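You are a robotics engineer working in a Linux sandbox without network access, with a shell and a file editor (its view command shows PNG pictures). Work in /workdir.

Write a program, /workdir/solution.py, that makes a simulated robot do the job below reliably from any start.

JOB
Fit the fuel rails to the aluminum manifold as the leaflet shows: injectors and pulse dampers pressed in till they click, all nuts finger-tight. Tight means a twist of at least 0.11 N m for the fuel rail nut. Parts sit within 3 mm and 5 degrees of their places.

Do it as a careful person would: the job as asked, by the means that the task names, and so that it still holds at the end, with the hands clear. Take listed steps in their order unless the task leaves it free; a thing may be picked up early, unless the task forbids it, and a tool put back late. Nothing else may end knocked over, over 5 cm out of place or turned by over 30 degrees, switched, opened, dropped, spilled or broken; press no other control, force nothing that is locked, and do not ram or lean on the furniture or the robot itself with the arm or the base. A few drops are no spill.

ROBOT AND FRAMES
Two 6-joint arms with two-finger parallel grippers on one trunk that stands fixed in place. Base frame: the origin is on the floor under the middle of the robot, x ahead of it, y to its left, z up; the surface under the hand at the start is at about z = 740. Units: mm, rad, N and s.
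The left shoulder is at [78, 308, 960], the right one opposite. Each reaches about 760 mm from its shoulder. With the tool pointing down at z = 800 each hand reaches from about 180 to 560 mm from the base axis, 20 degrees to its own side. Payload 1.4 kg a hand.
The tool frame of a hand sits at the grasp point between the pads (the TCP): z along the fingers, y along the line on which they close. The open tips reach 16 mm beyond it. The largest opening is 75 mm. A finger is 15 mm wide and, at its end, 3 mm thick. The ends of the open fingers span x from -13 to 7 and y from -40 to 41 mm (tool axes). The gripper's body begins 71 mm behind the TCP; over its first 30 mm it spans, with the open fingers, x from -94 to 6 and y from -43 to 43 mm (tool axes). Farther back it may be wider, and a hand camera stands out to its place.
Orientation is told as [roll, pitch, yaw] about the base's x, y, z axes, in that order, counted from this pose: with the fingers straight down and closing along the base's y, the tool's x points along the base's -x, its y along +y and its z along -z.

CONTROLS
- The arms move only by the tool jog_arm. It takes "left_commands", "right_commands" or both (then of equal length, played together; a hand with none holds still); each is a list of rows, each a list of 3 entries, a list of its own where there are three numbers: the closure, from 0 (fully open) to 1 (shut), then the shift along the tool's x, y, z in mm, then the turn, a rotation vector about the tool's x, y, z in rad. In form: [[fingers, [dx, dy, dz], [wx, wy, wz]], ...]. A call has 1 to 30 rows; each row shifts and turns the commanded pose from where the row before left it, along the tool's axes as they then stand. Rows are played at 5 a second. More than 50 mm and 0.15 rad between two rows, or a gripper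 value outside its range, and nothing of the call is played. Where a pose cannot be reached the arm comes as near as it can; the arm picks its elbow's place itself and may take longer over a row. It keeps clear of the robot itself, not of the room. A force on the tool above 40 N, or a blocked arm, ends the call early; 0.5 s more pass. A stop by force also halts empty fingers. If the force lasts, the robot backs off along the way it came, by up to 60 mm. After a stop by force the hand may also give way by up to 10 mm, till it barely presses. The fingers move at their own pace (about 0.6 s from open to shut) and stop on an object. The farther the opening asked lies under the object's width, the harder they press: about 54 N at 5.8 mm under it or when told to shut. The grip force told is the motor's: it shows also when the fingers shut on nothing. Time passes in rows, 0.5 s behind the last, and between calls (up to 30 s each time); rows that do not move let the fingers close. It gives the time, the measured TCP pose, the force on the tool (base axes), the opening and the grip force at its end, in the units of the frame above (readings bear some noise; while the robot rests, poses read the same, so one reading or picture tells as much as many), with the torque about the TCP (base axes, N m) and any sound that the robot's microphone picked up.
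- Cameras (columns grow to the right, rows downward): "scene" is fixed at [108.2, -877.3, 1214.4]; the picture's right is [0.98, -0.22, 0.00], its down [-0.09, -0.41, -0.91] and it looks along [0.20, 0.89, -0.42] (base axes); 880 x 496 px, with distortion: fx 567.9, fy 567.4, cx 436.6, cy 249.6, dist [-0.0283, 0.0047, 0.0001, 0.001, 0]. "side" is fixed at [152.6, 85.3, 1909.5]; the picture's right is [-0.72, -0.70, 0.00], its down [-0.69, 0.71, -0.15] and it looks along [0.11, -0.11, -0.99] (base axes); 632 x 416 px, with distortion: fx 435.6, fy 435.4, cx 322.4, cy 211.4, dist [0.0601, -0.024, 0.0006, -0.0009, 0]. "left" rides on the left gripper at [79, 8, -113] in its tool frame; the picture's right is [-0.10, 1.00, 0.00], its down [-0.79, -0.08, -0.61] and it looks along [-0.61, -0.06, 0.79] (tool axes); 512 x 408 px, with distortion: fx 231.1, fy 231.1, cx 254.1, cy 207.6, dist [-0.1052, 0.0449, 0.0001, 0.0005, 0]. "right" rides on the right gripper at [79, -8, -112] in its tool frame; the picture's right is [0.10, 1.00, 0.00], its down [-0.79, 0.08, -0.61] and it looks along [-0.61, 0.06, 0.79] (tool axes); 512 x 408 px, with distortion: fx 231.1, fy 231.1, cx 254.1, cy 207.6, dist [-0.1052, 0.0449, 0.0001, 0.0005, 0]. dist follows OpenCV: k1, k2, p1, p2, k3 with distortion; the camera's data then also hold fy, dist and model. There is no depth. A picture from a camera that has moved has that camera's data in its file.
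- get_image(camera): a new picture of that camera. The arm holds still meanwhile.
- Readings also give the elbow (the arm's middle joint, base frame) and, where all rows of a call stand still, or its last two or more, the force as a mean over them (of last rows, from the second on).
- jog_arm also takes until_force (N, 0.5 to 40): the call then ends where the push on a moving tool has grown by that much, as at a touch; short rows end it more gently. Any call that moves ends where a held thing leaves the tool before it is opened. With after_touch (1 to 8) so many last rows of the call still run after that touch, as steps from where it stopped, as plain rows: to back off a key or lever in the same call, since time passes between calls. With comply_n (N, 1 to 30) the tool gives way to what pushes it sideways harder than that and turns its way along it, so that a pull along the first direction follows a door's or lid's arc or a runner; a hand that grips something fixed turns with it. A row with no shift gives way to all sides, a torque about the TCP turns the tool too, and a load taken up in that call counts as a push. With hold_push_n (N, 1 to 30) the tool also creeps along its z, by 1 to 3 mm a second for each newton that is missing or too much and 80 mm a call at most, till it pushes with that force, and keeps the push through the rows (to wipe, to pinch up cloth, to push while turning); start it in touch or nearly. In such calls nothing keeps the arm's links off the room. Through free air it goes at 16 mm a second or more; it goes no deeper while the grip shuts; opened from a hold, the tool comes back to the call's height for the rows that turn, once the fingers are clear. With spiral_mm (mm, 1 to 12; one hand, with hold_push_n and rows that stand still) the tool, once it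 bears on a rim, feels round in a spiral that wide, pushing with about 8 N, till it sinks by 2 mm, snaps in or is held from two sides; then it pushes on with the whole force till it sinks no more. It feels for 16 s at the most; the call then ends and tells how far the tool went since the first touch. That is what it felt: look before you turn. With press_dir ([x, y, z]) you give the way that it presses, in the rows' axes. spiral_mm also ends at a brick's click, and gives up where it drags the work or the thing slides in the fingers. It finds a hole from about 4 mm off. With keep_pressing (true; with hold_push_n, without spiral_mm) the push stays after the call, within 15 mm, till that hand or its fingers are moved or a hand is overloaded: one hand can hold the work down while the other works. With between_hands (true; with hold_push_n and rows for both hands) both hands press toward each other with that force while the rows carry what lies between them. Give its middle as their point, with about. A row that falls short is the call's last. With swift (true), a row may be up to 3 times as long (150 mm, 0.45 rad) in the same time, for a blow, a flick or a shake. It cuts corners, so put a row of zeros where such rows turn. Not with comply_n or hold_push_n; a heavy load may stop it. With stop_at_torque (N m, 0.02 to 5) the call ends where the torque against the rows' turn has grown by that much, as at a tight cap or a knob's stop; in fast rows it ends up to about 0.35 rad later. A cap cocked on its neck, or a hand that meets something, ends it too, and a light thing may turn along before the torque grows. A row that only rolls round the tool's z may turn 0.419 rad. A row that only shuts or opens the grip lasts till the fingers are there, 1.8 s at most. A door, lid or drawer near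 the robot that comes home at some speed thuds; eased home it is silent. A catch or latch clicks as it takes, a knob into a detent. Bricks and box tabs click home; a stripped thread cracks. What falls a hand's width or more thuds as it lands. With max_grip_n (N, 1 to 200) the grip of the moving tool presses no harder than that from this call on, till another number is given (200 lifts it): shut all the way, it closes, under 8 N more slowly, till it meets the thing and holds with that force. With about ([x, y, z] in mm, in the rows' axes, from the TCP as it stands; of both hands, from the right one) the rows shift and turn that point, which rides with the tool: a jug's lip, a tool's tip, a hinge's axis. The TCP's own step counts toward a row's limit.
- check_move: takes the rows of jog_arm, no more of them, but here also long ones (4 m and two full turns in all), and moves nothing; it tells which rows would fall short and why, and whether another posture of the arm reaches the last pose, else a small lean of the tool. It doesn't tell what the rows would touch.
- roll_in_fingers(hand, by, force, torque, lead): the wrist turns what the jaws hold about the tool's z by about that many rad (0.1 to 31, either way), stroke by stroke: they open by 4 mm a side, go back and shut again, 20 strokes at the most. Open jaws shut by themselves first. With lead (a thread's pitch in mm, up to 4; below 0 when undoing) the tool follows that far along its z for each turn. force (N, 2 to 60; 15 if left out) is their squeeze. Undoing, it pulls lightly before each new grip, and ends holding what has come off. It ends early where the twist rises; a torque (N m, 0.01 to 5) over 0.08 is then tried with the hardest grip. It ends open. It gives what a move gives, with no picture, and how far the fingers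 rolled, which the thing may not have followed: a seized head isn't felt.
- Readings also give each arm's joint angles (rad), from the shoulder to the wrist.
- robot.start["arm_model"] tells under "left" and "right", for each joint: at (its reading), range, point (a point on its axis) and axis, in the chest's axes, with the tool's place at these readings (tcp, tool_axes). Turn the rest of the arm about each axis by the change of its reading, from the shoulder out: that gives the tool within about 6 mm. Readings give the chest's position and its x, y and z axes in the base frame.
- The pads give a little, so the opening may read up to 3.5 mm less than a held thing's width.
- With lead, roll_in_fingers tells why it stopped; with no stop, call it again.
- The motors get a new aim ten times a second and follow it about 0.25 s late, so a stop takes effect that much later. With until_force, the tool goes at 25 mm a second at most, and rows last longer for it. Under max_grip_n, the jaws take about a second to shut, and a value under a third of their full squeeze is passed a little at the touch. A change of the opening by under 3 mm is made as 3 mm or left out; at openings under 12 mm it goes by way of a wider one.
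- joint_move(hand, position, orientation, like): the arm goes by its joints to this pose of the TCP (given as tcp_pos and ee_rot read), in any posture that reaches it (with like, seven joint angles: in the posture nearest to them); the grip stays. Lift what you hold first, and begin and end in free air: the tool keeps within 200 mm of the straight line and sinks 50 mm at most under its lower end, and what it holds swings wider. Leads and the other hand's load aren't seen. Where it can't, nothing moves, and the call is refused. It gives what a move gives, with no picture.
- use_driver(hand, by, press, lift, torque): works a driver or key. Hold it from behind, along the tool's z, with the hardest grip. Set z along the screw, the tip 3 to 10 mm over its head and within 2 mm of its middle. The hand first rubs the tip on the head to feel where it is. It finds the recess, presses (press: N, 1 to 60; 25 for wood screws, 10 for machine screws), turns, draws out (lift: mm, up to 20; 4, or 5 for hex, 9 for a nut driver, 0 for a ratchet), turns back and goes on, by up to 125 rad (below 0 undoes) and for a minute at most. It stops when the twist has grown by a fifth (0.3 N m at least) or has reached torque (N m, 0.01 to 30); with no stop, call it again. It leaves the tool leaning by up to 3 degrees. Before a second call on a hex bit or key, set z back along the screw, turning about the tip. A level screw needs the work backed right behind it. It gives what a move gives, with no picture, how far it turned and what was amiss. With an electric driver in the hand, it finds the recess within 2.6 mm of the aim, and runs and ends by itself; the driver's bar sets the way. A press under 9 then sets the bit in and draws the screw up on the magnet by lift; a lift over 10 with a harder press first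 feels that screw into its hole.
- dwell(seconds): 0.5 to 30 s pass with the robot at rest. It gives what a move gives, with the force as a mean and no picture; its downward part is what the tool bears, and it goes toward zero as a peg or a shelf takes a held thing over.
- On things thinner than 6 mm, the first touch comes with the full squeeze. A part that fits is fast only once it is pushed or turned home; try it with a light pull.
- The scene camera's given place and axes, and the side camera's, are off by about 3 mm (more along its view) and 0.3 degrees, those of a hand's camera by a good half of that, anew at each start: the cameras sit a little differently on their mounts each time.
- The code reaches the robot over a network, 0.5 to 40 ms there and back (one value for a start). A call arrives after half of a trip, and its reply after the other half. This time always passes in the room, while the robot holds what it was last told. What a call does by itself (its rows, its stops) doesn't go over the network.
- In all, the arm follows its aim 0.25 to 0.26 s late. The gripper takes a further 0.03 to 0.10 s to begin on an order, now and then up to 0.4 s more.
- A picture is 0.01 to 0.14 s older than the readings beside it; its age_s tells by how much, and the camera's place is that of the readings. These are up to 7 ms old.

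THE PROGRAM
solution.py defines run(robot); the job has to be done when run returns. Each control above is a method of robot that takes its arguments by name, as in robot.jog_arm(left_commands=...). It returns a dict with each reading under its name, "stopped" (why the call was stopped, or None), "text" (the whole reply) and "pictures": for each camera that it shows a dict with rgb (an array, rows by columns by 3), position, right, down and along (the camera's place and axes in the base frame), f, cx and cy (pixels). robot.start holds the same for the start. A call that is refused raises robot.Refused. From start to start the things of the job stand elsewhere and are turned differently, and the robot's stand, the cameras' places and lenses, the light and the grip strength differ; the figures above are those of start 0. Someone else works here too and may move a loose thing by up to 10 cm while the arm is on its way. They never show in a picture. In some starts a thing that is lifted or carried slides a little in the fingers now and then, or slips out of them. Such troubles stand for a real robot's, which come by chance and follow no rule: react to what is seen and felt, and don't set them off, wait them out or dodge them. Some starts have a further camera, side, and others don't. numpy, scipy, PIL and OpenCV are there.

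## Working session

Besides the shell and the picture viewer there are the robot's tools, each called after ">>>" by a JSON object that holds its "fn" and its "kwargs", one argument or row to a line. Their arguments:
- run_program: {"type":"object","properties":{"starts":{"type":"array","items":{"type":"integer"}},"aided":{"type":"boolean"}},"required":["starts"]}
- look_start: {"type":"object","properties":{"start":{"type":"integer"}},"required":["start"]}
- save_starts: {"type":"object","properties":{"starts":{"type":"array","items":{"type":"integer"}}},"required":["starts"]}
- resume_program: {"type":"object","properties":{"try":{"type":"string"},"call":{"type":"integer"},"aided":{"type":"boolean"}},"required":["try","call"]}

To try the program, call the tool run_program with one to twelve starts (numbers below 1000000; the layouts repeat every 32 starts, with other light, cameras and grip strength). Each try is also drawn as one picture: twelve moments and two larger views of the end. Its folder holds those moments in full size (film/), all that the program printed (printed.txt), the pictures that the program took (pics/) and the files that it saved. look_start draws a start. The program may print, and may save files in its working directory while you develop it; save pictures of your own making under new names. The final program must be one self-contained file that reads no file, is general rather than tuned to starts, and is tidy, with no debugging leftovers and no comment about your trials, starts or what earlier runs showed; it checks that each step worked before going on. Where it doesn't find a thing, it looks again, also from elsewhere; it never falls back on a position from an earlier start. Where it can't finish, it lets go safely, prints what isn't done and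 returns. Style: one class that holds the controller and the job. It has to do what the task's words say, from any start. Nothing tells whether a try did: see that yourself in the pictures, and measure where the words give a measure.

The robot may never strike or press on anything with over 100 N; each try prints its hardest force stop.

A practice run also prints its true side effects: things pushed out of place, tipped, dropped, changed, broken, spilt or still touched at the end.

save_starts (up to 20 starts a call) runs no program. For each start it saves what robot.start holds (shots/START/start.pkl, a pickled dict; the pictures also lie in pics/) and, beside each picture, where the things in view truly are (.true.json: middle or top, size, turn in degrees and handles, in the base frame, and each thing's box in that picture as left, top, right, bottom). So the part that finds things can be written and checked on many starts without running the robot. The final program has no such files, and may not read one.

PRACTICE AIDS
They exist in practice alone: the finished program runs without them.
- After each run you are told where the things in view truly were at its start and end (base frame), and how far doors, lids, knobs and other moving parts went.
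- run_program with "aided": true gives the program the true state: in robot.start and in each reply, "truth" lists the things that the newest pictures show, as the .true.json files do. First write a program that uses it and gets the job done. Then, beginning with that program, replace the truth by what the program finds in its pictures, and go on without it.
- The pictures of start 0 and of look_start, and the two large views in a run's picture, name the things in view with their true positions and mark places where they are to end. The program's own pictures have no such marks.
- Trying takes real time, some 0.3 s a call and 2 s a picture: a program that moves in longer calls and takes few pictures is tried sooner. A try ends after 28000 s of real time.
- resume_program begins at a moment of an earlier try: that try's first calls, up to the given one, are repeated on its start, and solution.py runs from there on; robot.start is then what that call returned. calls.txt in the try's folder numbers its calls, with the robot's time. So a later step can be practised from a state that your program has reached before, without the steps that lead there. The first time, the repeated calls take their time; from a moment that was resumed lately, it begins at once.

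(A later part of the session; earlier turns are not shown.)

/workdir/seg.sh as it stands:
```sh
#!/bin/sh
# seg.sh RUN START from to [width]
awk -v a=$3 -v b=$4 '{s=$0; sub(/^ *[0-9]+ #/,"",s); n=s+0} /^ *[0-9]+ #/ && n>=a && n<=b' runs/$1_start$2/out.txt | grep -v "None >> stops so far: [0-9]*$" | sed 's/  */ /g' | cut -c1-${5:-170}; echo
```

>>> {"fn": "run_program", "kwargs": {
  "starts": [3,16,17,20,21,27,25,28,30,31,14,7],
  "aided": true
}}

```text
start 3: the program ran to its end; ended at 332 s after 149 calls; force stops 0; side effects: none; picture: runs/037_start3/film.png
truly, at the start (base frame, mm): rail spacer middle [439.0, -451.0, 758.0], turned 118.0 degrees; rail spacer middle [571.0, -319.0, 758.0], turned 93.0 degrees; rail spacer middle [508.0, -299.0, 758.0], turned 141.0 degrees; rail spacer middle [250.0, -318.0, 758.0], turned 7.0 degrees; fuel rail middle [204.0, 352.0, 761.0], turned -92.0 degrees; fuel rail middle [226.0, -128.0, 761.0], turned -80.0 degrees; fuel injector middle [283.0, 380.0, 749.0], turned -129.0 degrees; fuel injector middle [491.0, 394.0, 749.0], turned -140.0 degrees; fuel injector middle [595.0, 253.0, 749.0], turned -170.0 degrees; fuel injector middle [592.0, 47.0, 749.0], turned 33.0 degrees; fuel injector middle [384.0, 397.0, 749.0], turned -123.0 degrees; fuel injector middle [224.0, 130.0, 749.0], turned -49.0 degrees; fuel rail nut middle [405.0, -414.0, 747.0], turned -89.0 degrees; fuel rail nut middle [333.0, -274.0, 761.0], turned -77.0 degrees; fuel rail nut middle [524.0, -415.0, 745.0], turned 171.0 degrees; fuel rail nut middle [475.0, -449.0, 745.0], turned 30.0 degrees
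truly, at the end (base frame, mm): rail spacer middle [439.0, -451.0, 758.0], turned 118.0 degrees; rail spacer middle [571.0, -319.0, 758.0], turned 93.0 degrees; rail spacer middle [508.0, -299.0, 758.0], turned 141.0 degrees; rail spacer middle [250.0, -318.0, 758.0], turned 7.0 degrees; fuel rail middle [204.0, 352.0, 761.0], turned -92.0 degrees; fuel rail middle [226.0, -128.0, 761.0], turned -80.0 degrees; fuel injector middle [283.0, 380.0, 749.0], turned -129.0 degrees; fuel injector middle [491.0, 394.0, 749.0], turned -140.0 degrees; fuel injector middle [595.0, 253.0, 749.0], turned -170.0 degrees; fuel injector middle [592.0, 47.0, 749.0], turned 33.0 degrees; fuel injector middle [384.0, 397.0, 749.0], turned -123.0 degrees; fuel injector middle [224.0, 130.0, 749.0], turned -49.0 degrees; fuel rail nut middle [310.0, 45.0, 855.0], turned 56.0 degrees; fuel rail nut middle [333.0, -274.0, 761.0], turned -77.0 degrees; fuel rail nut middle [524.0, -415.0, 745.0], turned 171.0 degrees; fuel rail nut middle [475.0, -449.0, 745.0], turned 30.0 degrees

start 16: the program ran to its end; ended at 400 s after 204 calls; force stops 0; side effects: none; picture: runs/037_start16/film.png
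truly, at the start (base frame, mm): rail spacer middle [280.0, -15.0, 758.0], turned 85.0 degrees; rail spacer middle [557.0, -454.0, 758.0], turned -77.0 degrees; rail spacer middle [612.0, -199.0, 758.0], turned 57.0 degrees; rail spacer middle [555.0, -185.0, 758.0], turned 21.0 degrees; fuel rail middle [310.0, 142.0, 761.0], turned -82.0 degrees; fuel rail middle [339.0, -161.0, 761.0], turned -88.0 degrees; fuel injector middle [393.0, 398.0, 749.0], turned 56.0 degrees; fuel injector middle [308.0, 329.0, 749.0], turned 100.0 degrees; fuel injector middle [686.0, 358.0, 749.0], turned 30.0 degrees; fuel injector middle [536.0, 201.0, 749.0], turned 75.0 degrees; fuel injector middle [526.0, 419.0, 749.0], turned 176.0 degrees; fuel injector middle [627.0, 227.0, 749.0], turned 176.0 degrees; fuel rail nut middle [414.0, -414.0, 747.0], turned 95.0 degrees; fuel rail nut middle [433.0, -274.0, 761.0], turned -77.0 degrees; fuel rail nut middle [361.0, -397.0, 745.0], turned 118.0 degrees; fuel rail nut middle [603.0, -317.0, 745.0], turned 81.0 degrees
truly, at the end (base frame, mm): rail spacer middle [280.0, -15.0, 758.0], turned 85.0 degrees; rail spacer middle [557.0, -454.0, 758.0], turned -77.0 degrees; rail spacer middle [612.0, -199.0, 758.0], turned 57.0 degrees; rail spacer middle [555.0, -185.0, 758.0], turned 21.0 degrees; fuel rail middle [310.0, 142.0, 761.0], turned -82.0 degrees; fuel rail middle [339.0, -161.0, 761.0], turned -88.0 degrees; fuel injector middle [393.0, 398.0, 749.0], turned 56.0 degrees; fuel injector middle [308.0, 329.0, 749.0], turned 100.0 degrees; fuel injector middle [686.0, 358.0, 749.0], turned 30.0 degrees; fuel injector middle [536.0, 201.0, 749.0], turned 75.0 degrees; fuel injector middle [526.0, 419.0, 749.0], turned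 176.0 degrees; fuel injector middle [627.0, 227.0, 749.0], turned 176.0 degrees; fuel rail nut middle [588.0, 45.0, 855.0], turned 168.0 degrees; fuel rail nut middle [433.0, -274.0, 761.0], turned -77.0 degrees; fuel rail nut middle [361.0, -397.0, 745.0], turned 118.0 degrees; fuel rail nut middle [603.0, -317.0, 745.0], turned 81.0 degrees

start 17: the program ran to its end; ended at 451 s after 220 calls; force stops 0; side effects: none; picture: runs/037_start17/film.png
truly, at the start (base frame, mm): rail spacer middle [228.0, -39.0, 758.0], turned 66.0 degrees; rail spacer middle [353.0, -462.0, 758.0], turned 15.0 degrees; rail spacer middle [557.0, -82.0, 758.0], turned 38.0 degrees; rail spacer middle [363.0, -417.0, 758.0], turned -147.0 degrees; fuel rail middle [225.0, 126.0, 761.0], turned -93.0 degrees; fuel rail middle [223.0, -237.0, 761.0], turned -95.0 degrees; fuel injector middle [522.0, 334.0, 749.0], turned -177.0 degrees; fuel injector middle [376.0, 197.0, 749.0], turned 63.0 degrees; fuel injector middle [556.0, 3.0, 749.0], turned -63.0 degrees; fuel injector middle [366.0, 442.0, 749.0], turned 91.0 degrees; fuel injector middle [429.0, 416.0, 749.0], turned 167.0 degrees; fuel injector middle [525.0, 271.0, 749.0], turned 86.0 degrees; fuel rail nut middle [511.0, -305.0, 748.0], turned -90.0 degrees; fuel rail nut middle [356.0, -263.0, 761.0], turned -76.0 degrees; fuel rail nut middle [396.0, -231.0, 761.0], turned 55.0 degrees; fuel rail nut middle [535.0, -397.0, 745.0], turned -99.0 degrees
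truly, at the end (base frame, mm): rail spacer middle [228.0, -39.0, 758.0], turned 66.0 degrees; rail spacer middle [353.0, -462.0, 758.0], turned 15.0 degrees; rail spacer middle [557.0, -82.0, 758.0], turned 38.0 degrees; rail spacer middle [363.0, -417.0, 758.0], turned -147.0 degrees; fuel rail middle [225.0, 126.0, 761.0], turned -93.0 degrees; fuel rail middle [223.0, -237.0, 761.0], turned -95.0 degrees; fuel injector middle [522.0, 334.0, 749.0], turned -177.0 degrees; fuel injector middle [376.0, 197.0, 749.0], turned 63.0 degrees; fuel injector middle [556.0, 3.0, 749.0], turned -63.0 degrees; fuel injector middle [366.0, 442.0, 749.0], turned 91.0 degrees; fuel injector middle [429.0, 416.0, 749.0], turned 167.0 degrees; fuel injector middle [525.0, 271.0, 749.0], turned 86.0 degrees; fuel rail nut middle [490.0, -45.0, 855.0], turned -26.0 degrees; fuel rail nut middle [356.0, -263.0, 761.0], turned -76.0 degrees; fuel rail nut middle [396.0, -231.0, 761.0], turned 55.0 degrees; fuel rail nut middle [535.0, -397.0, 745.0], turned -99.0 degrees

start 20: the program ran to its end; ended at 739 s after 374 calls; force stops 0; side effects: none; picture: runs/037_start20/film.png
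truly, at the start (base frame, mm): rail spacer middle [549.0, -37.0, 758.0], turned 87.0 degrees; rail spacer middle [254.0, -375.0, 758.0], turned -117.0 degrees; rail spacer middle [220.0, -524.0, 758.0], turned -33.0 degrees; rail spacer middle [545.0, -317.0, 758.0], turned 160.0 degrees; fuel rail middle [231.0, 40.0, 761.0], turned -92.0 degrees; fuel rail middle [197.0, -244.0, 761.0], turned -88.0 degrees; fuel injector middle [413.0, 314.0, 749.0], turned -107.0 degrees; fuel injector middle [517.0, 300.0, 749.0], turned -101.0 degrees; fuel injector middle [224.0, 248.0, 749.0], turned -154.0 degrees; fuel injector middle [324.0, 309.0, 749.0], turned 110.0 degrees; fuel injector middle [525.0, 130.0, 749.0], turned 171.0 degrees; fuel injector middle [625.0, 222.0, 749.0], turned 81.0 degrees; fuel rail nut middle [320.0, -279.0, 745.0], turned -104.0 degrees; fuel rail nut middle [333.0, -374.0, 761.0], turned -77.0 degrees; fuel rail nut middle [508.0, -459.0, 745.0], turned -135.0 degrees; fuel rail nut middle [490.0, -435.0, 748.0], turned -96.0 degrees
truly, at the end (base frame, mm): rail spacer middle [549.0, -37.0, 758.0], turned 87.0 degrees; rail spacer middle [254.0, -375.0, 758.0], turned -117.0 degrees; rail spacer middle [220.0, -524.0, 758.0], turned -33.0 degrees; rail spacer middle [545.0, -317.0, 758.0], turned 160.0 degrees; fuel rail middle [231.0, 40.0, 761.0], turned -92.0 degrees; fuel rail middle [197.0, -244.0, 761.0], turned -88.0 degrees; fuel injector middle [413.0, 314.0, 749.0], turned -107.0 degrees; fuel injector middle [517.0, 300.0, 749.0], turned -101.0 degrees; fuel injector middle [224.0, 248.0, 749.0], turned -154.0 degrees; fuel injector middle [324.0, 309.0, 749.0], turned 110.0 degrees; fuel injector middle [525.0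, 130.0, 749.0], turned 171.0 degrees; fuel injector middle [625.0, 222.0, 749.0], turned 81.0 degrees; fuel rail nut middle [320.0, -279.0, 745.0], turned -104.0 degrees; fuel rail nut middle [333.0, -374.0, 761.0], turned -77.0 degrees; fuel rail nut middle [485.0, -148.0, 855.0], turned -75.0 degrees; fuel rail nut middle [485.0, -58.0, 855.0], turned -9.0 degrees

start 21: the program ran to its end; ended at 329 s after 159 calls; force stops 0; side effects: none; picture: runs/037_start21/film.png
truly, at the start (base frame, mm): rail spacer middle [588.0, -6.0, 758.0], turned -2.0 degrees; rail spacer middle [656.0, -184.0, 758.0], turned -25.0 degrees; rail spacer middle [370.0, -433.0, 758.0], turned -15.0 degrees; rail spacer middle [247.0, -310.0, 758.0], turned 30.0 degrees; fuel rail middle [226.0, 191.0, 761.0], turned -87.0 degrees; fuel rail middle [215.0, -105.0, 761.0], turned -94.0 degrees; fuel injector middle [219.0, 352.0, 749.0], turned 22.0 degrees; fuel injector middle [323.0, 225.0, 749.0], turned -133.0 degrees; fuel injector middle [320.0, 438.0, 749.0], turned -112.0 degrees; fuel injector middle [634.0, 410.0, 749.0], turned 51.0 degrees; fuel injector middle [557.0, 219.0, 749.0], turned 177.0 degrees; fuel injector middle [443.0, 231.0, 749.0], turned -111.0 degrees; fuel rail nut middle [273.0, -321.0, 748.0], turned 86.0 degrees; fuel rail nut middle [333.0, -224.0, 761.0], turned -77.0 degrees; fuel rail nut middle [354.0, -131.0, 745.0], turned -44.0 degrees; fuel rail nut middle [452.0, -158.0, 761.0], turned 29.0 degrees
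truly, at the end (base frame, mm): rail spacer middle [588.0, -6.0, 758.0], turned -2.0 degrees; rail spacer middle [656.0, -184.0, 758.0], turned -25.0 degrees; rail spacer middle [370.0, -433.0, 758.0], turned -15.0 degrees; rail spacer middle [247.0, -310.0, 758.0], turned 30.0 degrees; fuel rail middle [226.0, 191.0, 761.0], turned -87.0 degrees; fuel rail middle [215.0, -105.0, 761.0], turned -94.0 degrees; fuel injector middle [219.0, 352.0, 749.0], turned 22.0 degrees; fuel injector middle [323.0, 225.0, 749.0], turned -133.0 degrees; fuel injector middle [320.0, 438.0, 749.0], turned -112.0 degrees; fuel injector middle [634.0, 410.0, 749.0], turned 51.0 degrees; fuel injector middle [557.0, 219.0, 749.0], turned 177.0 degrees; fuel injector middle [443.0, 231.0, 749.0], turned -111.0 degrees; fuel rail nut middle [490.0, 5.0, 855.0], turned -29.0 degrees; fuel rail nut middle [333.0, -224.0, 761.0], turned -77.0 degrees; fuel rail nut middle [354.0, -131.0, 745.0], turned -44.0 degrees; fuel rail nut middle [409.0, -185.0, 761.0], turned 19.0 degrees

start 27: the program ran to its end; ended at 409 s after 205 calls; force stops 0; side effects: none; picture: runs/037_start27/film.png
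truly, at the start (base frame, mm): rail spacer middle [242.0, -311.0, 758.0], turned 113.0 degrees; rail spacer middle [353.0, -436.0, 758.0], turned -96.0 degrees; rail spacer middle [437.0, -486.0, 758.0], turned 18.0 degrees; rail spacer middle [634.0, -266.0, 758.0], turned -162.0 degrees; fuel rail middle [258.0, 274.0, 761.0], turned 106.0 degrees; fuel rail middle [249.0, -105.0, 761.0], turned -91.0 degrees; fuel injector middle [552.0, 363.0, 749.0], turned -167.0 degrees; fuel injector middle [604.0, 32.0, 749.0], turned 9.0 degrees; fuel injector middle [416.0, 192.0, 749.0], turned 40.0 degrees; fuel injector middle [369.0, 268.0, 780.0], turned -66.0 degrees; fuel injector middle [562.0, 281.0, 749.0], turned 44.0 degrees; fuel injector middle [588.0, 201.0, 749.0], turned 37.0 degrees; fuel rail nut middle [593.0, -388.0, 745.0], turned -173.0 degrees; fuel rail nut middle [384.0, -261.0, 761.0], turned -79.0 degrees; fuel rail nut middle [537.0, -262.0, 748.0], turned -91.0 degrees; fuel rail nut middle [484.0, -208.0, 761.0], turned 156.0 degrees
truly, at the end (base frame, mm): rail spacer middle [242.0, -311.0, 758.0], turned 113.0 degrees; rail spacer middle [353.0, -436.0, 758.0], turned -96.0 degrees; rail spacer middle [437.0, -486.0, 758.0], turned 18.0 degrees; rail spacer middle [634.0, -266.0, 758.0], turned -162.0 degrees; fuel rail middle [258.0, 274.0, 761.0], turned 106.0 degrees; fuel rail middle [249.0, -105.0, 761.0], turned -91.0 degrees; fuel injector middle [552.0, 363.0, 749.0], turned -167.0 degrees; fuel injector middle [604.0, 32.0, 749.0], turned 9.0 degrees; fuel injector middle [416.0, 192.0, 749.0], turned 40.0 degrees; fuel injector middle [369.0, 268.0, 780.0], turned -66.0 degrees; fuel injector middle [562.0, 281.0, 749.0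], turned 44.0 degrees; fuel injector middle [588.0, 201.0, 749.0], turned 37.0 degrees; fuel rail nut middle [623.0, -447.0, 745.0], turned -167.0 degrees; fuel rail nut middle [384.0, -261.0, 761.0], turned -79.0 degrees; pulse damper middle [310.0, -94.0, 755.0], turned -150.0 degrees; pulse damper middle [288.0, -293.0, 754.0], turned -131.0 degrees

start 25: the program ran to its end; ended at 354 s after 171 calls; force stops 0; side effects: none; picture: runs/037_start25/film.png
truly, at the start (base frame, mm): rail spacer middle [615.0, -375.0, 758.0], turned 89.0 degrees; rail spacer middle [251.0, -356.0, 758.0], turned -5.0 degrees; rail spacer middle [293.0, -226.0, 758.0], turned 96.0 degrees; rail spacer middle [588.0, -300.0, 758.0], turned -55.0 degrees; fuel rail middle [233.0, 82.0, 761.0], turned -88.0 degrees; fuel rail middle [202.0, -210.0, 761.0], turned -89.0 degrees; fuel injector middle [569.0, 270.0, 749.0], turned 77.0 degrees; fuel injector middle [553.0, 53.0, 749.0], turned -170.0 degrees; fuel injector middle [243.0, 319.0, 749.0], turned 115.0 degrees; fuel injector middle [575.0, 179.0, 749.0], turned 59.0 degrees; fuel injector middle [415.0, 126.0, 749.0], turned -160.0 degrees; fuel injector middle [635.0, 335.0, 749.0], turned -12.0 degrees; fuel rail nut middle [532.0, -122.0, 745.0], turned 116.0 degrees; fuel rail nut middle [333.0, -324.0, 761.0], turned -77.0 degrees; fuel rail nut middle [500.0, -332.0, 745.0], turned 127.0 degrees; fuel rail nut middle [352.0, -474.0, 745.0], turned 157.0 degrees
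truly, at the end (base frame, mm): rail spacer middle [615.0, -375.0, 758.0], turned 89.0 degrees; rail spacer middle [251.0, -356.0, 758.0], turned -5.0 degrees; rail spacer middle [293.0, -226.0, 758.0], turned 96.0 degrees; rail spacer middle [588.0, -300.0, 758.0], turned -55.0 degrees; fuel rail middle [233.0, 82.0, 761.0], turned -88.0 degrees; fuel rail middle [202.0, -210.0, 761.0], turned -89.0 degrees; fuel injector middle [569.0, 270.0, 749.0], turned 77.0 degrees; fuel injector middle [553.0, 53.0, 749.0], turned -170.0 degrees; fuel injector middle [243.0, 319.0, 749.0], turned 115.0 degrees; fuel injector middle [575.0, 179.0, 749.0], turned 59.0 degrees; fuel injector middle [415.0, 126.0, 749.0], turned -160.0 degrees; fuel injector middle [635.0, 335.0, 749.0], turned -12.0 degrees; fuel rail nut middle [532.0, -122.0, 745.0], turned 116.0 degrees; fuel rail nut middle [333.0, -324.0, 761.0], turned -77.0 degrees; fuel rail nut middle [500.0, -332.0, 745.0], turned 127.0 degrees; fuel rail nut middle [490.0, -5.0, 855.0], turned -118.0 degrees

start 28: the program ran to its end; ended at 374 s after 176 calls; force stops 0; side effects: none; picture: runs/037_start28/film.png
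truly, at the start (base frame, mm): rail spacer middle [447.0, -457.0, 758.0], turned 12.0 degrees; rail spacer middle [293.0, -7.0, 758.0], turned -80.0 degrees; rail spacer middle [292.0, -366.0, 758.0], turned 11.0 degrees; rail spacer middle [450.0, -131.0, 758.0], turned 149.0 degrees; fuel rail middle [296.0, 205.0, 761.0], turned -87.0 degrees; fuel rail middle [261.0, -190.0, 761.0], turned -81.0 degrees; fuel injector middle [541.0, 338.0, 749.0], turned 162.0 degrees; fuel injector middle [620.0, 40.0, 749.0], turned -69.0 degrees; fuel injector middle [256.0, 396.0, 749.0], turned -27.0 degrees; fuel injector middle [461.0, 485.0, 749.0], turned -8.0 degrees; fuel injector middle [658.0, 336.0, 749.0], turned 78.0 degrees; fuel injector middle [629.0, 218.0, 749.0], turned -24.0 degrees; fuel rail nut middle [227.0, -9.0, 745.0], turned -63.0 degrees; fuel rail nut middle [383.0, -224.0, 761.0], turned -77.0 degrees; fuel rail nut middle [592.0, -207.0, 745.0], turned 108.0 degrees; fuel rail nut middle [310.0, -293.0, 745.0], turned 117.0 degrees
truly, at the end (base frame, mm): rail spacer middle [447.0, -457.0, 758.0], turned 12.0 degrees; rail spacer middle [293.0, -7.0, 758.0], turned -80.0 degrees; rail spacer middle [292.0, -366.0, 758.0], turned 11.0 degrees; rail spacer middle [450.0, -131.0, 758.0], turned 149.0 degrees; fuel rail middle [296.0, 205.0, 761.0], turned -87.0 degrees; fuel rail middle [261.0, -190.0, 761.0], turned -81.0 degrees; fuel injector middle [541.0, 338.0, 749.0], turned 162.0 degrees; fuel injector middle [620.0, 40.0, 749.0], turned -69.0 degrees; fuel injector middle [256.0, 396.0, 749.0], turned -27.0 degrees; fuel injector middle [461.0, 485.0, 749.0], turned -8.0 degrees; fuel injector middle [658.0, 336.0, 749.0], turned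 78.0 degrees; fuel injector middle [629.0, 218.0, 749.0], turned -24.0 degrees; fuel rail nut middle [230.0, 54.0, 745.0], turned -82.0 degrees; fuel rail nut middle [383.0, -224.0, 761.0], turned -77.0 degrees; fuel rail nut middle [592.0, -207.0, 745.0], turned 108.0 degrees; fuel rail nut middle [540.0, 95.0, 854.0], turned -41.0 degrees

start 30: the program ran to its end; ended at 392 s after 184 calls; force stops 0; side effects: none; picture: runs/037_start30/film.png
truly, at the start (base frame, mm): rail spacer middle [565.0, -371.0, 758.0], turned -35.0 degrees; rail spacer middle [216.0, -467.0, 758.0], turned -133.0 degrees; rail spacer middle [595.0, -410.0, 758.0], turned 50.0 degrees; rail spacer middle [559.0, 5.0, 758.0], turned 179.0 degrees; fuel rail middle [206.0, 101.0, 761.0], turned -91.0 degrees; fuel rail middle [238.0, -192.0, 761.0], turned -90.0 degrees; fuel injector middle [577.0, 89.0, 749.0], turned -156.0 degrees; fuel injector middle [375.0, 388.0, 749.0], turned 107.0 degrees; fuel injector middle [414.0, 146.0, 749.0], turned 67.0 degrees; fuel injector middle [258.0, 333.0, 749.0], turned -44.0 degrees; fuel injector middle [499.0, 168.0, 749.0], turned 142.0 degrees; fuel injector middle [559.0, 317.0, 749.0], turned -111.0 degrees; fuel rail nut middle [460.0, -224.0, 745.0], turned 116.0 degrees; fuel rail nut middle [333.0, -324.0, 761.0], turned -77.0 degrees; fuel rail nut middle [423.0, -419.0, 761.0], turned -170.0 degrees; fuel rail nut middle [172.0, -274.0, 745.0], turned 60.0 degrees
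truly, at the end (base frame, mm): rail spacer middle [565.0, -371.0, 758.0], turned -35.0 degrees; rail spacer middle [216.0, -467.0, 758.0], turned -133.0 degrees; rail spacer middle [595.0, -410.0, 758.0], turned 50.0 degrees; rail spacer middle [559.0, 5.0, 758.0], turned 179.0 degrees; fuel rail middle [206.0, 101.0, 761.0], turned -91.0 degrees; fuel rail middle [238.0, -192.0, 761.0], turned -90.0 degrees; fuel injector middle [577.0, 89.0, 749.0], turned -156.0 degrees; fuel injector middle [375.0, 388.0, 749.0], turned 107.0 degrees; fuel injector middle [414.0, 146.0, 749.0], turned 67.0 degrees; fuel injector middle [258.0, 333.0, 749.0], turned -44.0 degrees; fuel injector middle [499.0, 168.0, 749.0], turned 142.0 degrees; fuel injector middle [559.0, 317.0, 749.0], turned -111.0 degrees; fuel rail nut middle [489.0, -96.0, 855.0], turned -24.0 degrees; fuel rail nut middle [333.0, -324.0, 761.0], turned -77.0 degrees; fuel rail nut middle [423.0, -419.0, 761.0], turned -170.0 degrees; fuel rail nut middle [172.0, -274.0, 745.0], turned 60.0 degrees

start 31: the program ran to its end; ended at 329 s after 148 calls; force stops 0; side effects: none; picture: runs/037_start31/film.png
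truly, at the start (base frame, mm): rail spacer middle [711.0, -140.0, 758.0], turned 165.0 degrees; rail spacer middle [382.0, 171.0, 758.0], turned 151.0 degrees; rail spacer middle [611.0, -356.0, 758.0], turned 10.0 degrees; rail spacer middle [547.0, -82.0, 758.0], turned -70.0 degrees; fuel rail middle [351.0, 347.0, 761.0], turned -89.0 degrees; fuel rail middle [380.0, -53.0, 761.0], turned -90.0 degrees; fuel injector middle [518.0, 550.0, 749.0], turned 116.0 degrees; fuel injector middle [677.0, 177.0, 749.0], turned 148.0 degrees; fuel injector middle [676.0, 329.0, 749.0], turned -74.0 degrees; fuel injector middle [423.0, 492.0, 749.0], turned 43.0 degrees; fuel injector middle [454.0, 295.0, 749.0], turned 20.0 degrees; fuel injector middle [424.0, 373.0, 749.0], turned -24.0 degrees; fuel rail nut middle [323.0, 136.0, 745.0], turned 120.0 degrees; fuel rail nut middle [481.0, -195.0, 761.0], turned -72.0 degrees; fuel rail nut middle [474.0, -164.0, 761.0], turned -74.0 degrees; fuel rail nut middle [333.0, -4.0, 745.0], turned -156.0 degrees
truly, at the end (base frame, mm): rail spacer middle [711.0, -140.0, 758.0], turned 165.0 degrees; rail spacer middle [382.0, 171.0, 758.0], turned 151.0 degrees; rail spacer middle [611.0, -356.0, 758.0], turned 10.0 degrees; rail spacer middle [547.0, -82.0, 758.0], turned -70.0 degrees; fuel rail middle [351.0, 347.0, 761.0], turned -89.0 degrees; fuel rail middle [380.0, -53.0, 761.0], turned -90.0 degrees; fuel injector middle [518.0, 550.0, 749.0], turned 116.0 degrees; fuel injector middle [677.0, 177.0, 749.0], turned 148.0 degrees; fuel injector middle [676.0, 329.0, 749.0], turned -74.0 degrees; fuel injector middle [423.0, 492.0, 749.0], turned 43.0 degrees; fuel injector middle [454.0, 295.0, 749.0],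 turned 20.0 degrees; fuel injector middle [424.0, 373.0, 749.0], turned -24.0 degrees; fuel rail nut middle [323.0, 136.0, 745.0], turned 120.0 degrees; fuel rail nut middle [481.0, -195.0, 761.0], turned -72.0 degrees; fuel rail nut middle [474.0, -164.0, 761.0], turned -74.0 degrees; fuel rail nut middle [333.0, -4.0, 745.0], turned -156.0 degrees

start 14: the program ran to its end; ended at 1600 s after 852 calls; force stops 0; side effects: none; picture: runs/037_start14/film.png
truly, at the start (base frame, mm): rail spacer middle [469.0, -76.0, 758.0], turned -105.0 degrees; rail spacer middle [565.0, -371.0, 758.0], turned 180.0 degrees; rail spacer middle [403.0, -211.0, 758.0], turned -30.0 degrees; rail spacer middle [529.0, -333.0, 758.0], turned 80.0 degrees; fuel rail middle [364.0, 389.0, 761.0], turned -80.0 degrees; fuel rail middle [380.0, -53.0, 761.0], turned -90.0 degrees; fuel injector middle [477.0, 295.0, 749.0], turned 77.0 degrees; fuel injector middle [350.0, 126.0, 749.0], turned 179.0 degrees; fuel injector middle [372.0, 210.0, 749.0], turned -11.0 degrees; fuel injector middle [685.0, 136.0, 749.0], turned -135.0 degrees; fuel injector middle [569.0, 510.0, 749.0], turned 64.0 degrees; fuel injector middle [706.0, 246.0, 749.0], turned 17.0 degrees; fuel rail nut middle [695.0, -211.0, 745.0], turned -156.0 degrees; fuel rail nut middle [483.0, -174.0, 761.0], turned -77.0 degrees; fuel rail nut middle [550.0, -102.0, 761.0], turned 41.0 degrees; fuel rail nut middle [613.0, -315.0, 745.0], turned 169.0 degrees
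truly, at the end (base frame, mm): rail spacer middle [469.0, -76.0, 758.0], turned -105.0 degrees; rail spacer middle [565.0, -371.0, 758.0], turned 180.0 degrees; rail spacer middle [403.0, -211.0, 758.0], turned -30.0 degrees; rail spacer middle [529.0, -333.0, 758.0], turned 80.0 degrees; fuel rail middle [364.0, 389.0, 761.0], turned -80.0 degrees; fuel rail middle [380.0, -53.0, 761.0], turned -90.0 degrees; fuel injector middle [477.0, 295.0, 749.0], turned 77.0 degrees; fuel injector middle [350.0, 126.0, 749.0], turned 179.0 degrees; fuel injector middle [372.0, 210.0, 749.0], turned -11.0 degrees; fuel injector middle [685.0, 136.0, 749.0], turned -135.0 degrees; fuel injector middle [569.0, 510.0, 749.0], turned 64.0 degrees; fuel injector middle [706.0, 246.0, 749.0], turned 17.0 degrees; fuel rail nut middle [695.0, -211.0, 745.0], turned -156.0 degrees; fuel rail nut middle [483.0, -174.0, 761.0], turned -77.0 degrees; fuel rail nut middle [550.0, -102.0, 761.0], turned 41.0 degrees; fuel rail nut middle [613.0, -315.0, 745.0], turned 169.0 degrees

start 7: the program ran to its end; ended at 249 s after 112 calls; force stops 0; side effects: none; picture: runs/037_start7/film.png
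truly, at the start (base frame, mm): rail spacer middle [420.0, -170.0, 758.0], turned -45.0 degrees; rail spacer middle [251.0, -430.0, 758.0], turned -85.0 degrees; rail spacer middle [222.0, -363.0, 758.0], turned 44.0 degrees; rail spacer middle [531.0, -245.0, 758.0], turned 107.0 degrees; fuel rail middle [207.0, 185.0, 761.0], turned -85.0 degrees; fuel rail middle [214.0, -147.0, 761.0], turned -81.0 degrees; fuel injector middle [570.0, 300.0, 749.0], turned -131.0 degrees; fuel injector middle [470.0, 417.0, 749.0], turned 132.0 degrees; fuel injector middle [475.0, 210.0, 749.0], turned 96.0 degrees; fuel injector middle [380.0, 187.0, 749.0], turned 34.0 degrees; fuel injector middle [578.0, 160.0, 749.0], turned -82.0 degrees; fuel injector middle [266.0, 325.0, 749.0], turned 174.0 degrees; fuel rail nut middle [362.0, -189.0, 745.0], turned 149.0 degrees; fuel rail nut middle [333.0, -274.0, 761.0], turned -77.0 degrees; fuel rail nut middle [414.0, -452.0, 745.0], turned -169.0 degrees; fuel rail nut middle [230.0, -308.0, 745.0], turned 51.0 degrees
truly, at the end (base frame, mm): rail spacer middle [420.0, -170.0, 758.0], turned -45.0 degrees; rail spacer middle [251.0, -430.0, 758.0], turned -85.0 degrees; rail spacer middle [222.0, -363.0, 758.0], turned 44.0 degrees; rail spacer middle [531.0, -245.0, 758.0], turned 107.0 degrees; fuel rail middle [207.0, 185.0, 761.0], turned -85.0 degrees; fuel rail middle [214.0, -147.0, 761.0], turned -81.0 degrees; fuel injector middle [570.0, 300.0, 749.0], turned -131.0 degrees; fuel injector middle [470.0, 417.0, 749.0], turned 132.0 degrees; fuel injector middle [475.0, 210.0, 749.0], turned 96.0 degrees; fuel injector middle [380.0, 187.0, 749.0], turned 34.0 degrees; fuel injector middle [578.0, 160.0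, 749.0], turned -82.0 degrees; fuel injector middle [266.0, 325.0, 749.0], turned 174.0 degrees; fuel rail nut middle [362.0, -189.0, 745.0], turned 149.0 degrees; fuel rail nut middle [333.0, -274.0, 761.0], turned -77.0 degrees; fuel rail nut middle [414.0, -452.0, 745.0], turned -169.0 degrees; pulse damper middle [506.0, -185.0, 754.0], turned 111.0 degrees
```

```bash
cd /workdir; for s in 3 16 17 20 21 27 25 28 30 31 7; do echo "== $s"; grep "INSP\|PLAN\|MISHAP\|TRUE\|IN nut\|depth\|Trace\|Error" runs/037_start$s/out.txt | grep -v "INSP.* 1.0 " | tr -s ' ' | sed 's/ w1[0-9.]*//g;s/ w30[0-9.]*//g' | cut -c1-150 | head -${N:-15}; done 2>&1 | grep -v "PLAN [0-9]" | head -130
```

```text
== 3
 209 #94 INSP nut [ 411.5 -407.07 748.17] -0.2 0.53
 218 #97 INSP nut [ 411. -408.65 748.35] -0.2 0.43
 225 #99 INSP nut [ 411.12 -406.73 748.27] -0.2 0.68
 244 #107 PLAN nut [16.17] r@[ 411 -407] t99 l3 | r@[267 85] t99 l3 | l@[267 85] t99 l42 | l@seat[315 47] t0 l57
 274 #119 TRUE 1 [ 1.08 0.36 -0.99] tilt 98 est 99 blind -0.82
 278 #122 PLAN nut [8.38] l@[267 85] t99 l42 | l@seat[315 47] t0 l57
 313 #139 TRUE 1 [0.27 0.13 0.2 ] tilt 1 est 0 blind -0.9
 325 #146 IN nut 1 [-1.06 -1.17 -2.2 ]
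== 16
 181 #83 INSP nut [ 415.3 -414.97 748.12] -0.2 0.42
 187 #85 INSP nut [ 415.45 -414.14 748.25] -0.2 0.62
 195 #88 INSP nut [ 414.89 -415.91 748.1 ] -0.2 0.45
 218 #98 PLAN nut [15.5] r@[ 415 -416] t99 l21 | r@[372 150] t34 l44 | l@[375 150] t0 l45 | l@seat[592 40] t0 l45
 237 #108 TRUE 1 [ 0.55 0.01 -0.74] tilt 99 est 98 blind -0.98
 242 #111 PLAN nut [15.11] r@[ 365 -537] t99 l49 | r@[ 393 -152] t34 l16 | l@[ 390 -150] t0 l45 | l@seat[592 40] t0 l45
 275 #128 TRUE 1 [-1.6 -0.14 3.51] tilt 35 est 36 blind -0.95
 280 #132 PLAN nut [7.46] l@[ 397 -151] t0 l40 | l@seat[592 40] t0 l40
 309 #149 TRUE 1 [ 3.31 0.1 -1.6 ] tilt 1 est 2 blind -0.35
 362 #181 MISHAP deliver the part doesn't go into its place
 366 #184 TRUE 1 [ 3.81 -0.33 0.01] tilt 3 est 2 blind -0.39
== 17
 207 #96 INSP nut [ 506.71 -302.27 748.28] -0.2 0.41
 217 #99 INSP nut [ 506.69 -300.97 748.31] -0.2 0.29
 219 #101 INSP nut [ 506.58 -300.13 748.37] -0.2 0.32
 230 #105 INSP damper [ 470.64 -220.55 783.45] -1.0 0.52
 235 #107 INSP damper [ 469.73 -220.81 782.97] -1.0 0.64
 254 #115 PLAN nut [17.52] r@[ 507 -302] t99 l3 | r@[ 327 -530] t99 l3 | r@[ 327 -530] t99 l42 | r@seat[490 -40] t0 l57
 276 #127 TRUE 1 [1.54 1.74 0.79] tilt 75 est 77 blind -0.58
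 280 #131 PLAN nut [9.7] r@[ 407 -494] t99 l33 | r@seat[490 -40] t0 l66
 304 #145 MISHAP deliver the nut can't be turned in this grasp
 304 #145 MISHAP deliver the nut can't be turned in this grasp
 304 #145 MISHAP deliver the nut can't be turned in this grasp
== 20
 210 #96 INSP nut [ 492.02 -440.07 764.2 ] -0.2 0.47
 213 #98 INSP nut [ 490.63 -415.25 764.27] -0.2 0.28
 234 #106 PLAN nut [ 8.9 10.91] r@[ 491 -415] t99 l42 | r@seat[ 492 -143] t0 l57
 242 #112 MISHAP fetch the part isn't where it was
 263 #122 PLAN nut [16.26 8.91] r@[ 492 -438] t99 l42 | r@seat[ 492 -143] t0 l57
 269 #126 MISHAP fetch the part isn't where it was
 273 #128 PLAN nut [10.91] r@[ 508 -459] t99 l33 | r@seat[ 492 -143] t0 l66
 287 #140 MISHAP deliver the nut can't be turned in this grasp
 297 #143 TRUE 1 [-0.82 1.47 5.78] tilt 66 est 35 blind -1.0
 307 #149 PLAN nut [8.92] r@[ 297 -557] t99 l42 | r@seat[ 492 -143] t0 l57
 334 #163 MISHAP deliver the nut can't be turned in this grasp
== 21
 190 #86 INSP nut [ 276.82 -324.61 748.33] -0.2 0.65
 192 #88 INSP nut [ 277.31 -325.92 748.13] -0.2 0.7
 195 #90 INSP nut [ 277.3 -325.56 748.1 ] -0.2 0.73
 217 #100 PLAN nut [21.63] r@[ 277 -326] t99 l3 | r@[ 320 -477] t99 l3 | r@[ 320 -477] t99 l33 | r@seat[488 1] t0 l66
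 244 #115 TRUE 1 [-0.04 -0.5 0.41] tilt 98 est 97 blind -0.88
 249 #118 PLAN nut [13.49] r@[ 320 -477] t99 l33 | r@seat[488 1] t0 l66
 261 #128 MISHAP deliver the nut can't be turned in this grasp
 261 #128 MISHAP deliver the nut can't be turned in this grasp
 261 #128 MISHAP deliver the nut can't be turned in this grasp
 271 #135 PLAN nut [9.86] r@[ 319 -480] t100 l34 | r@seat[488 1] t0 l66
== 27
 198 #94 INSP nut [ 532.95 -270.01 748. ] -0.2 0.4
 202 #96 INSP nut [ 531.95 -269.92 747.96] -0.2 0.32
 204 #98 INSP nut [ 532.59 -270.48 748.02] -0.2 0.44
 207 #100 INSP damper [ 538.46 -316.01 754.87] -0.0 0.87
 213 #102 INSP damper [ 537.41 -315.87 755.09] -0.0 0.85
 221 #105 INSP damper [ 537.89 -317.21 754.87] -0.0 0.84
 238 #113 PLAN nut [16.24] r@[ 533 -270] t99 l3 | r@[318 -20] t99 l3 | l@[318 -20] t99 l49 | l@seat[359 37] t0 l50
 260 #127 TRUE 1 [ 0.23 -0.32 0.25] tilt 71 est 78 blind -0.58
 266 #131 PLAN nut [8.05] l@[ 317 -180] t99 l49 | l@seat[359 37] t0 l50
 302 #150 TRUE 1 [0.23 0.05 0.64] tilt 6 est 1 blind -0.95
 313 #157 IN nut 1 [-0.68 -0.52 -1.31]
 316 #159 PLAN damper [11.3] r@[ 538 -317] t90 l40 | r@[ 322 -117] t90 l40 | l@[ 322 -117] t90 l40 | l@seat[515 110] t0 l50
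== 25
 200 #93 INSP nut [ 353.81 -470.83 750.88] -1.0 0.54
 208 #96 INSP nut [ 352.95 -472.31 750.96] -1.0 0.54
 214 #98 INSP nut [ 353.35 -472.12 751.19] -1.0 0.64
 238 #108 PLAN nut [19.85] r@[ 353 -472] t180 l50 | r@[ 364 -508] t119 l11 | r@[ 365 -507] t99 l49 | r@seat[490 -3] t0 l50
 260 #120 TRUE 1 [-0.42 -0.03 -0.52] tilt 99 est 99 blind -1.0
 263 #123 PLAN nut [11.27] r@[ 305 -552] t99 l49 | r@seat[490 -3] t0 l50
 282 #136 MISHAP deliver the nut can't be turned in this grasp
 282 #136 MISHAP deliver the nut can't be turned in this grasp
 282 #136 MISHAP deliver the nut can't be turned in this grasp
 292 #144 PLAN nut [10.17] r@[ 302 -551] t100 l34 | r@seat[490 -3] t0 l66
== 28
 211 #100 INSP nut [ 317.46 -294.82 750.95] -1.0 0.28
 226 #104 INSP nut [ 316.77 -294.63 751.05] -1.0 0.25
 228 #106 INSP nut [ 317.55 -296.25 750.87] -1.0 0.44
 267 #118 PLAN nut [23.52] r@[ 318 -296] t180 l12 | r@[ 416 -407] t119 l49 | r@[ 415 -408] t99 l21 | r@[ 357 -118] t34 l44 | l@[ 360 -120] t0 l33 | l@
 297 #133 TRUE 1 [ 1.64 -2.44 0.1 ] tilt 121 est 121 blind -0.16
 301 #137 PLAN nut [14.16] r@[ 414 -411] t99 l21 | r@[ 357 -118] t34 l44 | l@[ 360 -120] t0 l33 | l@seat[544 94] t0 l33
 324 #148 TRUE 1 [0.33 0.66 0.18] tilt 30 est 34 blind -0.34
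 328 #152 PLAN nut [6.68] l@[ 356 -119] t0 l33 | l@seat[544 94] t0 l33
 352 #165 TRUE 1 [-0.24 0.55 0.72] tilt 9 est 2 blind -0.45
 362 #172 IN nut 1 [-0.41 0.19 -0.68]
== 30
 195 #91 INSP nut [ 458.61 -221.98 751.02] -1.0 0.46
 202 #93 INSP nut [ 456.81 -223.51 750.91] -1.0 0.57
 210 #96 INSP nut [ 455.74 -227.1 750.56] -1.0 0.41
 242 #107 PLAN nut [18.59] r@[ 456 -227] t180 l24 | r@[ 289 -568] t119 l37 | r@[ 290 -567] t99 l49 | r@seat[486 -95] t0 l50
 264 #118 TRUE 1 [-2.62 1.47 1.08] tilt 119 est 119 blind -1.0
 268 #122 PLAN nut [9.47] r@[ 291 -564] t99 l33 | r@seat[486 -95] t0 l66
 284 #134 MISHAP deliver the nut can't be turned in this grasp
 284 #134 MISHAP deliver the nut can't be turned in this grasp
 284 #134 MISHAP deliver the nut can't be turned in this grasp
 292 #140 PLAN nut [9.8] r@[ 292 -570] t99 l33 | r@seat[486 -95] t0 l66
== 31
 203 #92 INSP damper [ 537.75 -324.85 755.78] 0.0 0.73
 212 #95 INSP damper [ 537.82 -325.22 755.63] 0.0 0.41
 217 #97 INSP damper [ 538.03 -324.57 755.06] -0.0 0.75
 253 #109 PLAN damper [12.78] r@[ 538 -325] t90 l45 | r@[408 233] t90 l45 | l@[408 233] t90 l24 | l@seat[624 218] t0 l66
 286 #125 PLAN damper [4.27] l@[408 233] t90 l24 | l@seat[624 218] t0 l66
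== 7
```

```bash
cd /workdir && for s in 14 27 31 7 17; do echo "== $s"; grep "INSP damper\|PLAN damper\|MISHAP\|TRUE\|Trace\|Error\|DONE\|^  damper" runs/037_start$s/out.txt | tr -s ' ' | sed 's/ w1[0-9.]*//g;s/ w30[0-9.]*//g' | cut -c1-150 | uniq -f2 | head -16; done; bash seg.sh 037 16 131 165 150
```

```text
== 14
 damper [ 649. -206. 755.] up -0.0 m 0.58 w 0.50 
 damper [ 411. -364. 754.] up 1.0 m 0.74 w 0.59 
 163 #80 INSP damper [ 661.66 -209.95 755.1 ] -0.0 0.58
 168 #82 INSP damper [ 409.92 -364.57 740.96] 1.0 0.69
 212 #97 MISHAP fetch the part isn't where it was
 308 #149 MISHAP fetch no part is within reach
== 27
 damper [ 285. -303. 754.] up 1.0 m 0.96 w 0.86 
 damper [ 552. -316. 756.] up -0.0 m 0.81 w 1.17 
 207 #100 INSP damper [ 538.46 -316.01 754.87] -0.0 0.87
 213 #102 INSP damper [ 537.41 -315.87 755.09] -0.0 0.85
 221 #105 INSP damper [ 537.89 -317.21 754.87] -0.0 0.84
 231 #111 INSP damper [ 287.58 -301.57 739.86] 1.0 0.81
 260 #127 TRUE 1 [ 0.23 -0.32 0.25] tilt 71 est 78 blind -0.58
 302 #150 TRUE 1 [0.23 0.05 0.64] tilt 6 est 1 blind -0.95
 316 #159 DONE nut
 316 #159 PLAN damper [11.3] r@[ 538 -317] t90 l40 | r@[ 322 -117] t90 l40 | l@[ 322 -117] t90 l40 | l@seat[515 110] t0 l50
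 348 #175 TRUE 1 [-1.53 -0.85 0.41] tilt 89 est 89 blind -0.31
 352 #178 PLAN damper [4.08] l@[ 322 -117] t90 l40 | l@seat[515 110] t0 l50
 386 #195 TRUE 1 [0. 0.12 0.05] tilt 0 est 1 blind -0.97
 402 #204 DONE damper
== 31
 damper [ 539. -338. 755.] up 0.0 m 0.71 w 0.57 
 damper [ 667. -281. 755.] up 0.0 m 0.51 w 0.36 
 186 #85 INSP damper [ 661.48 -276.17 739.44] 1.0 0.48
 194 #88 INSP damper [ 663.49 -282.14 739.91] 1.0 0.18
 200 #90 INSP damper [ 660.19 -277.64 739.59] 1.0 0.46
 203 #92 INSP damper [ 537.75 -324.85 755.78] 0.0 0.73
 212 #95 INSP damper [ 537.82 -325.22 755.63] 0.0 0.41
 217 #97 INSP damper [ 538.03 -324.57 755.06] -0.0 0.75
 253 #109 PLAN damper [12.78] r@[ 538 -325] t90 l45 | r@[408 233] t90 l45 | l@[408 233] t90 l24 | l@seat[624 218] t0 l66
 286 #125 PLAN damper [4.27] l@[408 233] t90 l24 | l@seat[624 218] t0 l66
 325 #147 DONE damper
== 7
 damper [ 499. -184. 754.] up 1.0 m 0.73 w 0.64 
 damper [ 528. -297. 754.] up 1.0 m 0.88 w 0.71 
 209 #99 INSP damper [ 527.99 -297.85 740.08] 1.0 0.81
 228 #106 INSP damper [ 499.67 -184.78 739.87] 1.0 0.71
== 17
 damper [ 470. -222. 769.] up 1.0 m 0.70 w 0.70 
 damper [ 461. -442. 754.] up 1.0 m 0.85 w 0.64 
 222 #103 INSP damper [ 476.96 -203.4 740.21] 1.0 0.32
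 230 #105 INSP damper [ 470.64 -220.55 783.45] -1.0 0.52
 235 #107 INSP damper [ 469.73 -220.81 782.97] -1.0 0.64
 240 #109 INSP damper [ 464.07 -443.71 739.8 ] 1.0 0.79
 276 #127 TRUE 1 [1.54 1.74 0.79] tilt 75 est 77 blind -0.58
 304 #145 MISHAP deliver the nut can't be turned in this grasp
 342 #165 TRUE 1 [ 0.78 0.11 -0.65] tilt 3 est 1 blind 0.1
 359 #170 TRUE 2 [ 1.51 -2.12 1.44] tilt 3 est 1 blind 0.0
 374 #180 DONE nut
 374 #180 PLAN damper [12.02] r@[ 470 -221] t180 l50 | r@[ 248 -537] t90 l40 | r@[ 248 -537] t90 l40 | r@seat[ 334 -114] t0 l50
 408 #197 PLAN damper [4.07] r@[ 248 -537] t90 l40 | r@seat[ 334 -114] t0 l50
 446 #219 DONE damper
 280 #132 PLAN nut [7.46] l@[ 397 -151] t0 l40 w15.1 | l@seat[592 40] t0 l40 w15.1
 292 #137 confirm nut 0.53 [0.58 0.5 ] [ 1.63 -3.41 -1.52]
 295 #140 settle 3 [1.77 0.27 0.91]
 299 #143 settle 2 [-2.34 0.02 -1.59]
 301 #144 shut 12.2 15.1 18 [-1.97 1.97 -0.42]
 303 #147 grasp 7 0.55 37 [-0.42 0.24 -0.24] [-0.21 -1.11 0.05]
 303 #147 PLAN 3.5 l@seat[592 40] t0 l41 w11.9
 303 #147 RANGE [365. 60.]
 309 #149 anchor 0.78 366 [ 0.08 0.21 -0.67 0.06 0.06 -0.01]
 309 #149 grasp 0 0.56 37 [-0.04 -0.13 0.4 ] [0.11 1.64 0.03]
 309 #149 TRUE 1 [ 3.31 0.1 -1.6 ] tilt 1 est 2 blind -0.35
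 313 #152 settle 3 [ 0.67 -1.27 3.11]
 314 #153 peck 1 -0.35 [-0.6 -0. 0. ] [ 0.94 1.88 -0.26] [ 3.7 -2.3 -0.2]
 319 #156 pull 20.588022888189812
 327 #160 settle 3 [-1.82 -1.82 3.48]
 328 #161 peck 2 -0.35 [-1.37 -0.94 0. ] [ 0.52 0.05 -0.98] [ 4.1 -3. 5.3]
 334 #164 pull 20.200807243240547
```

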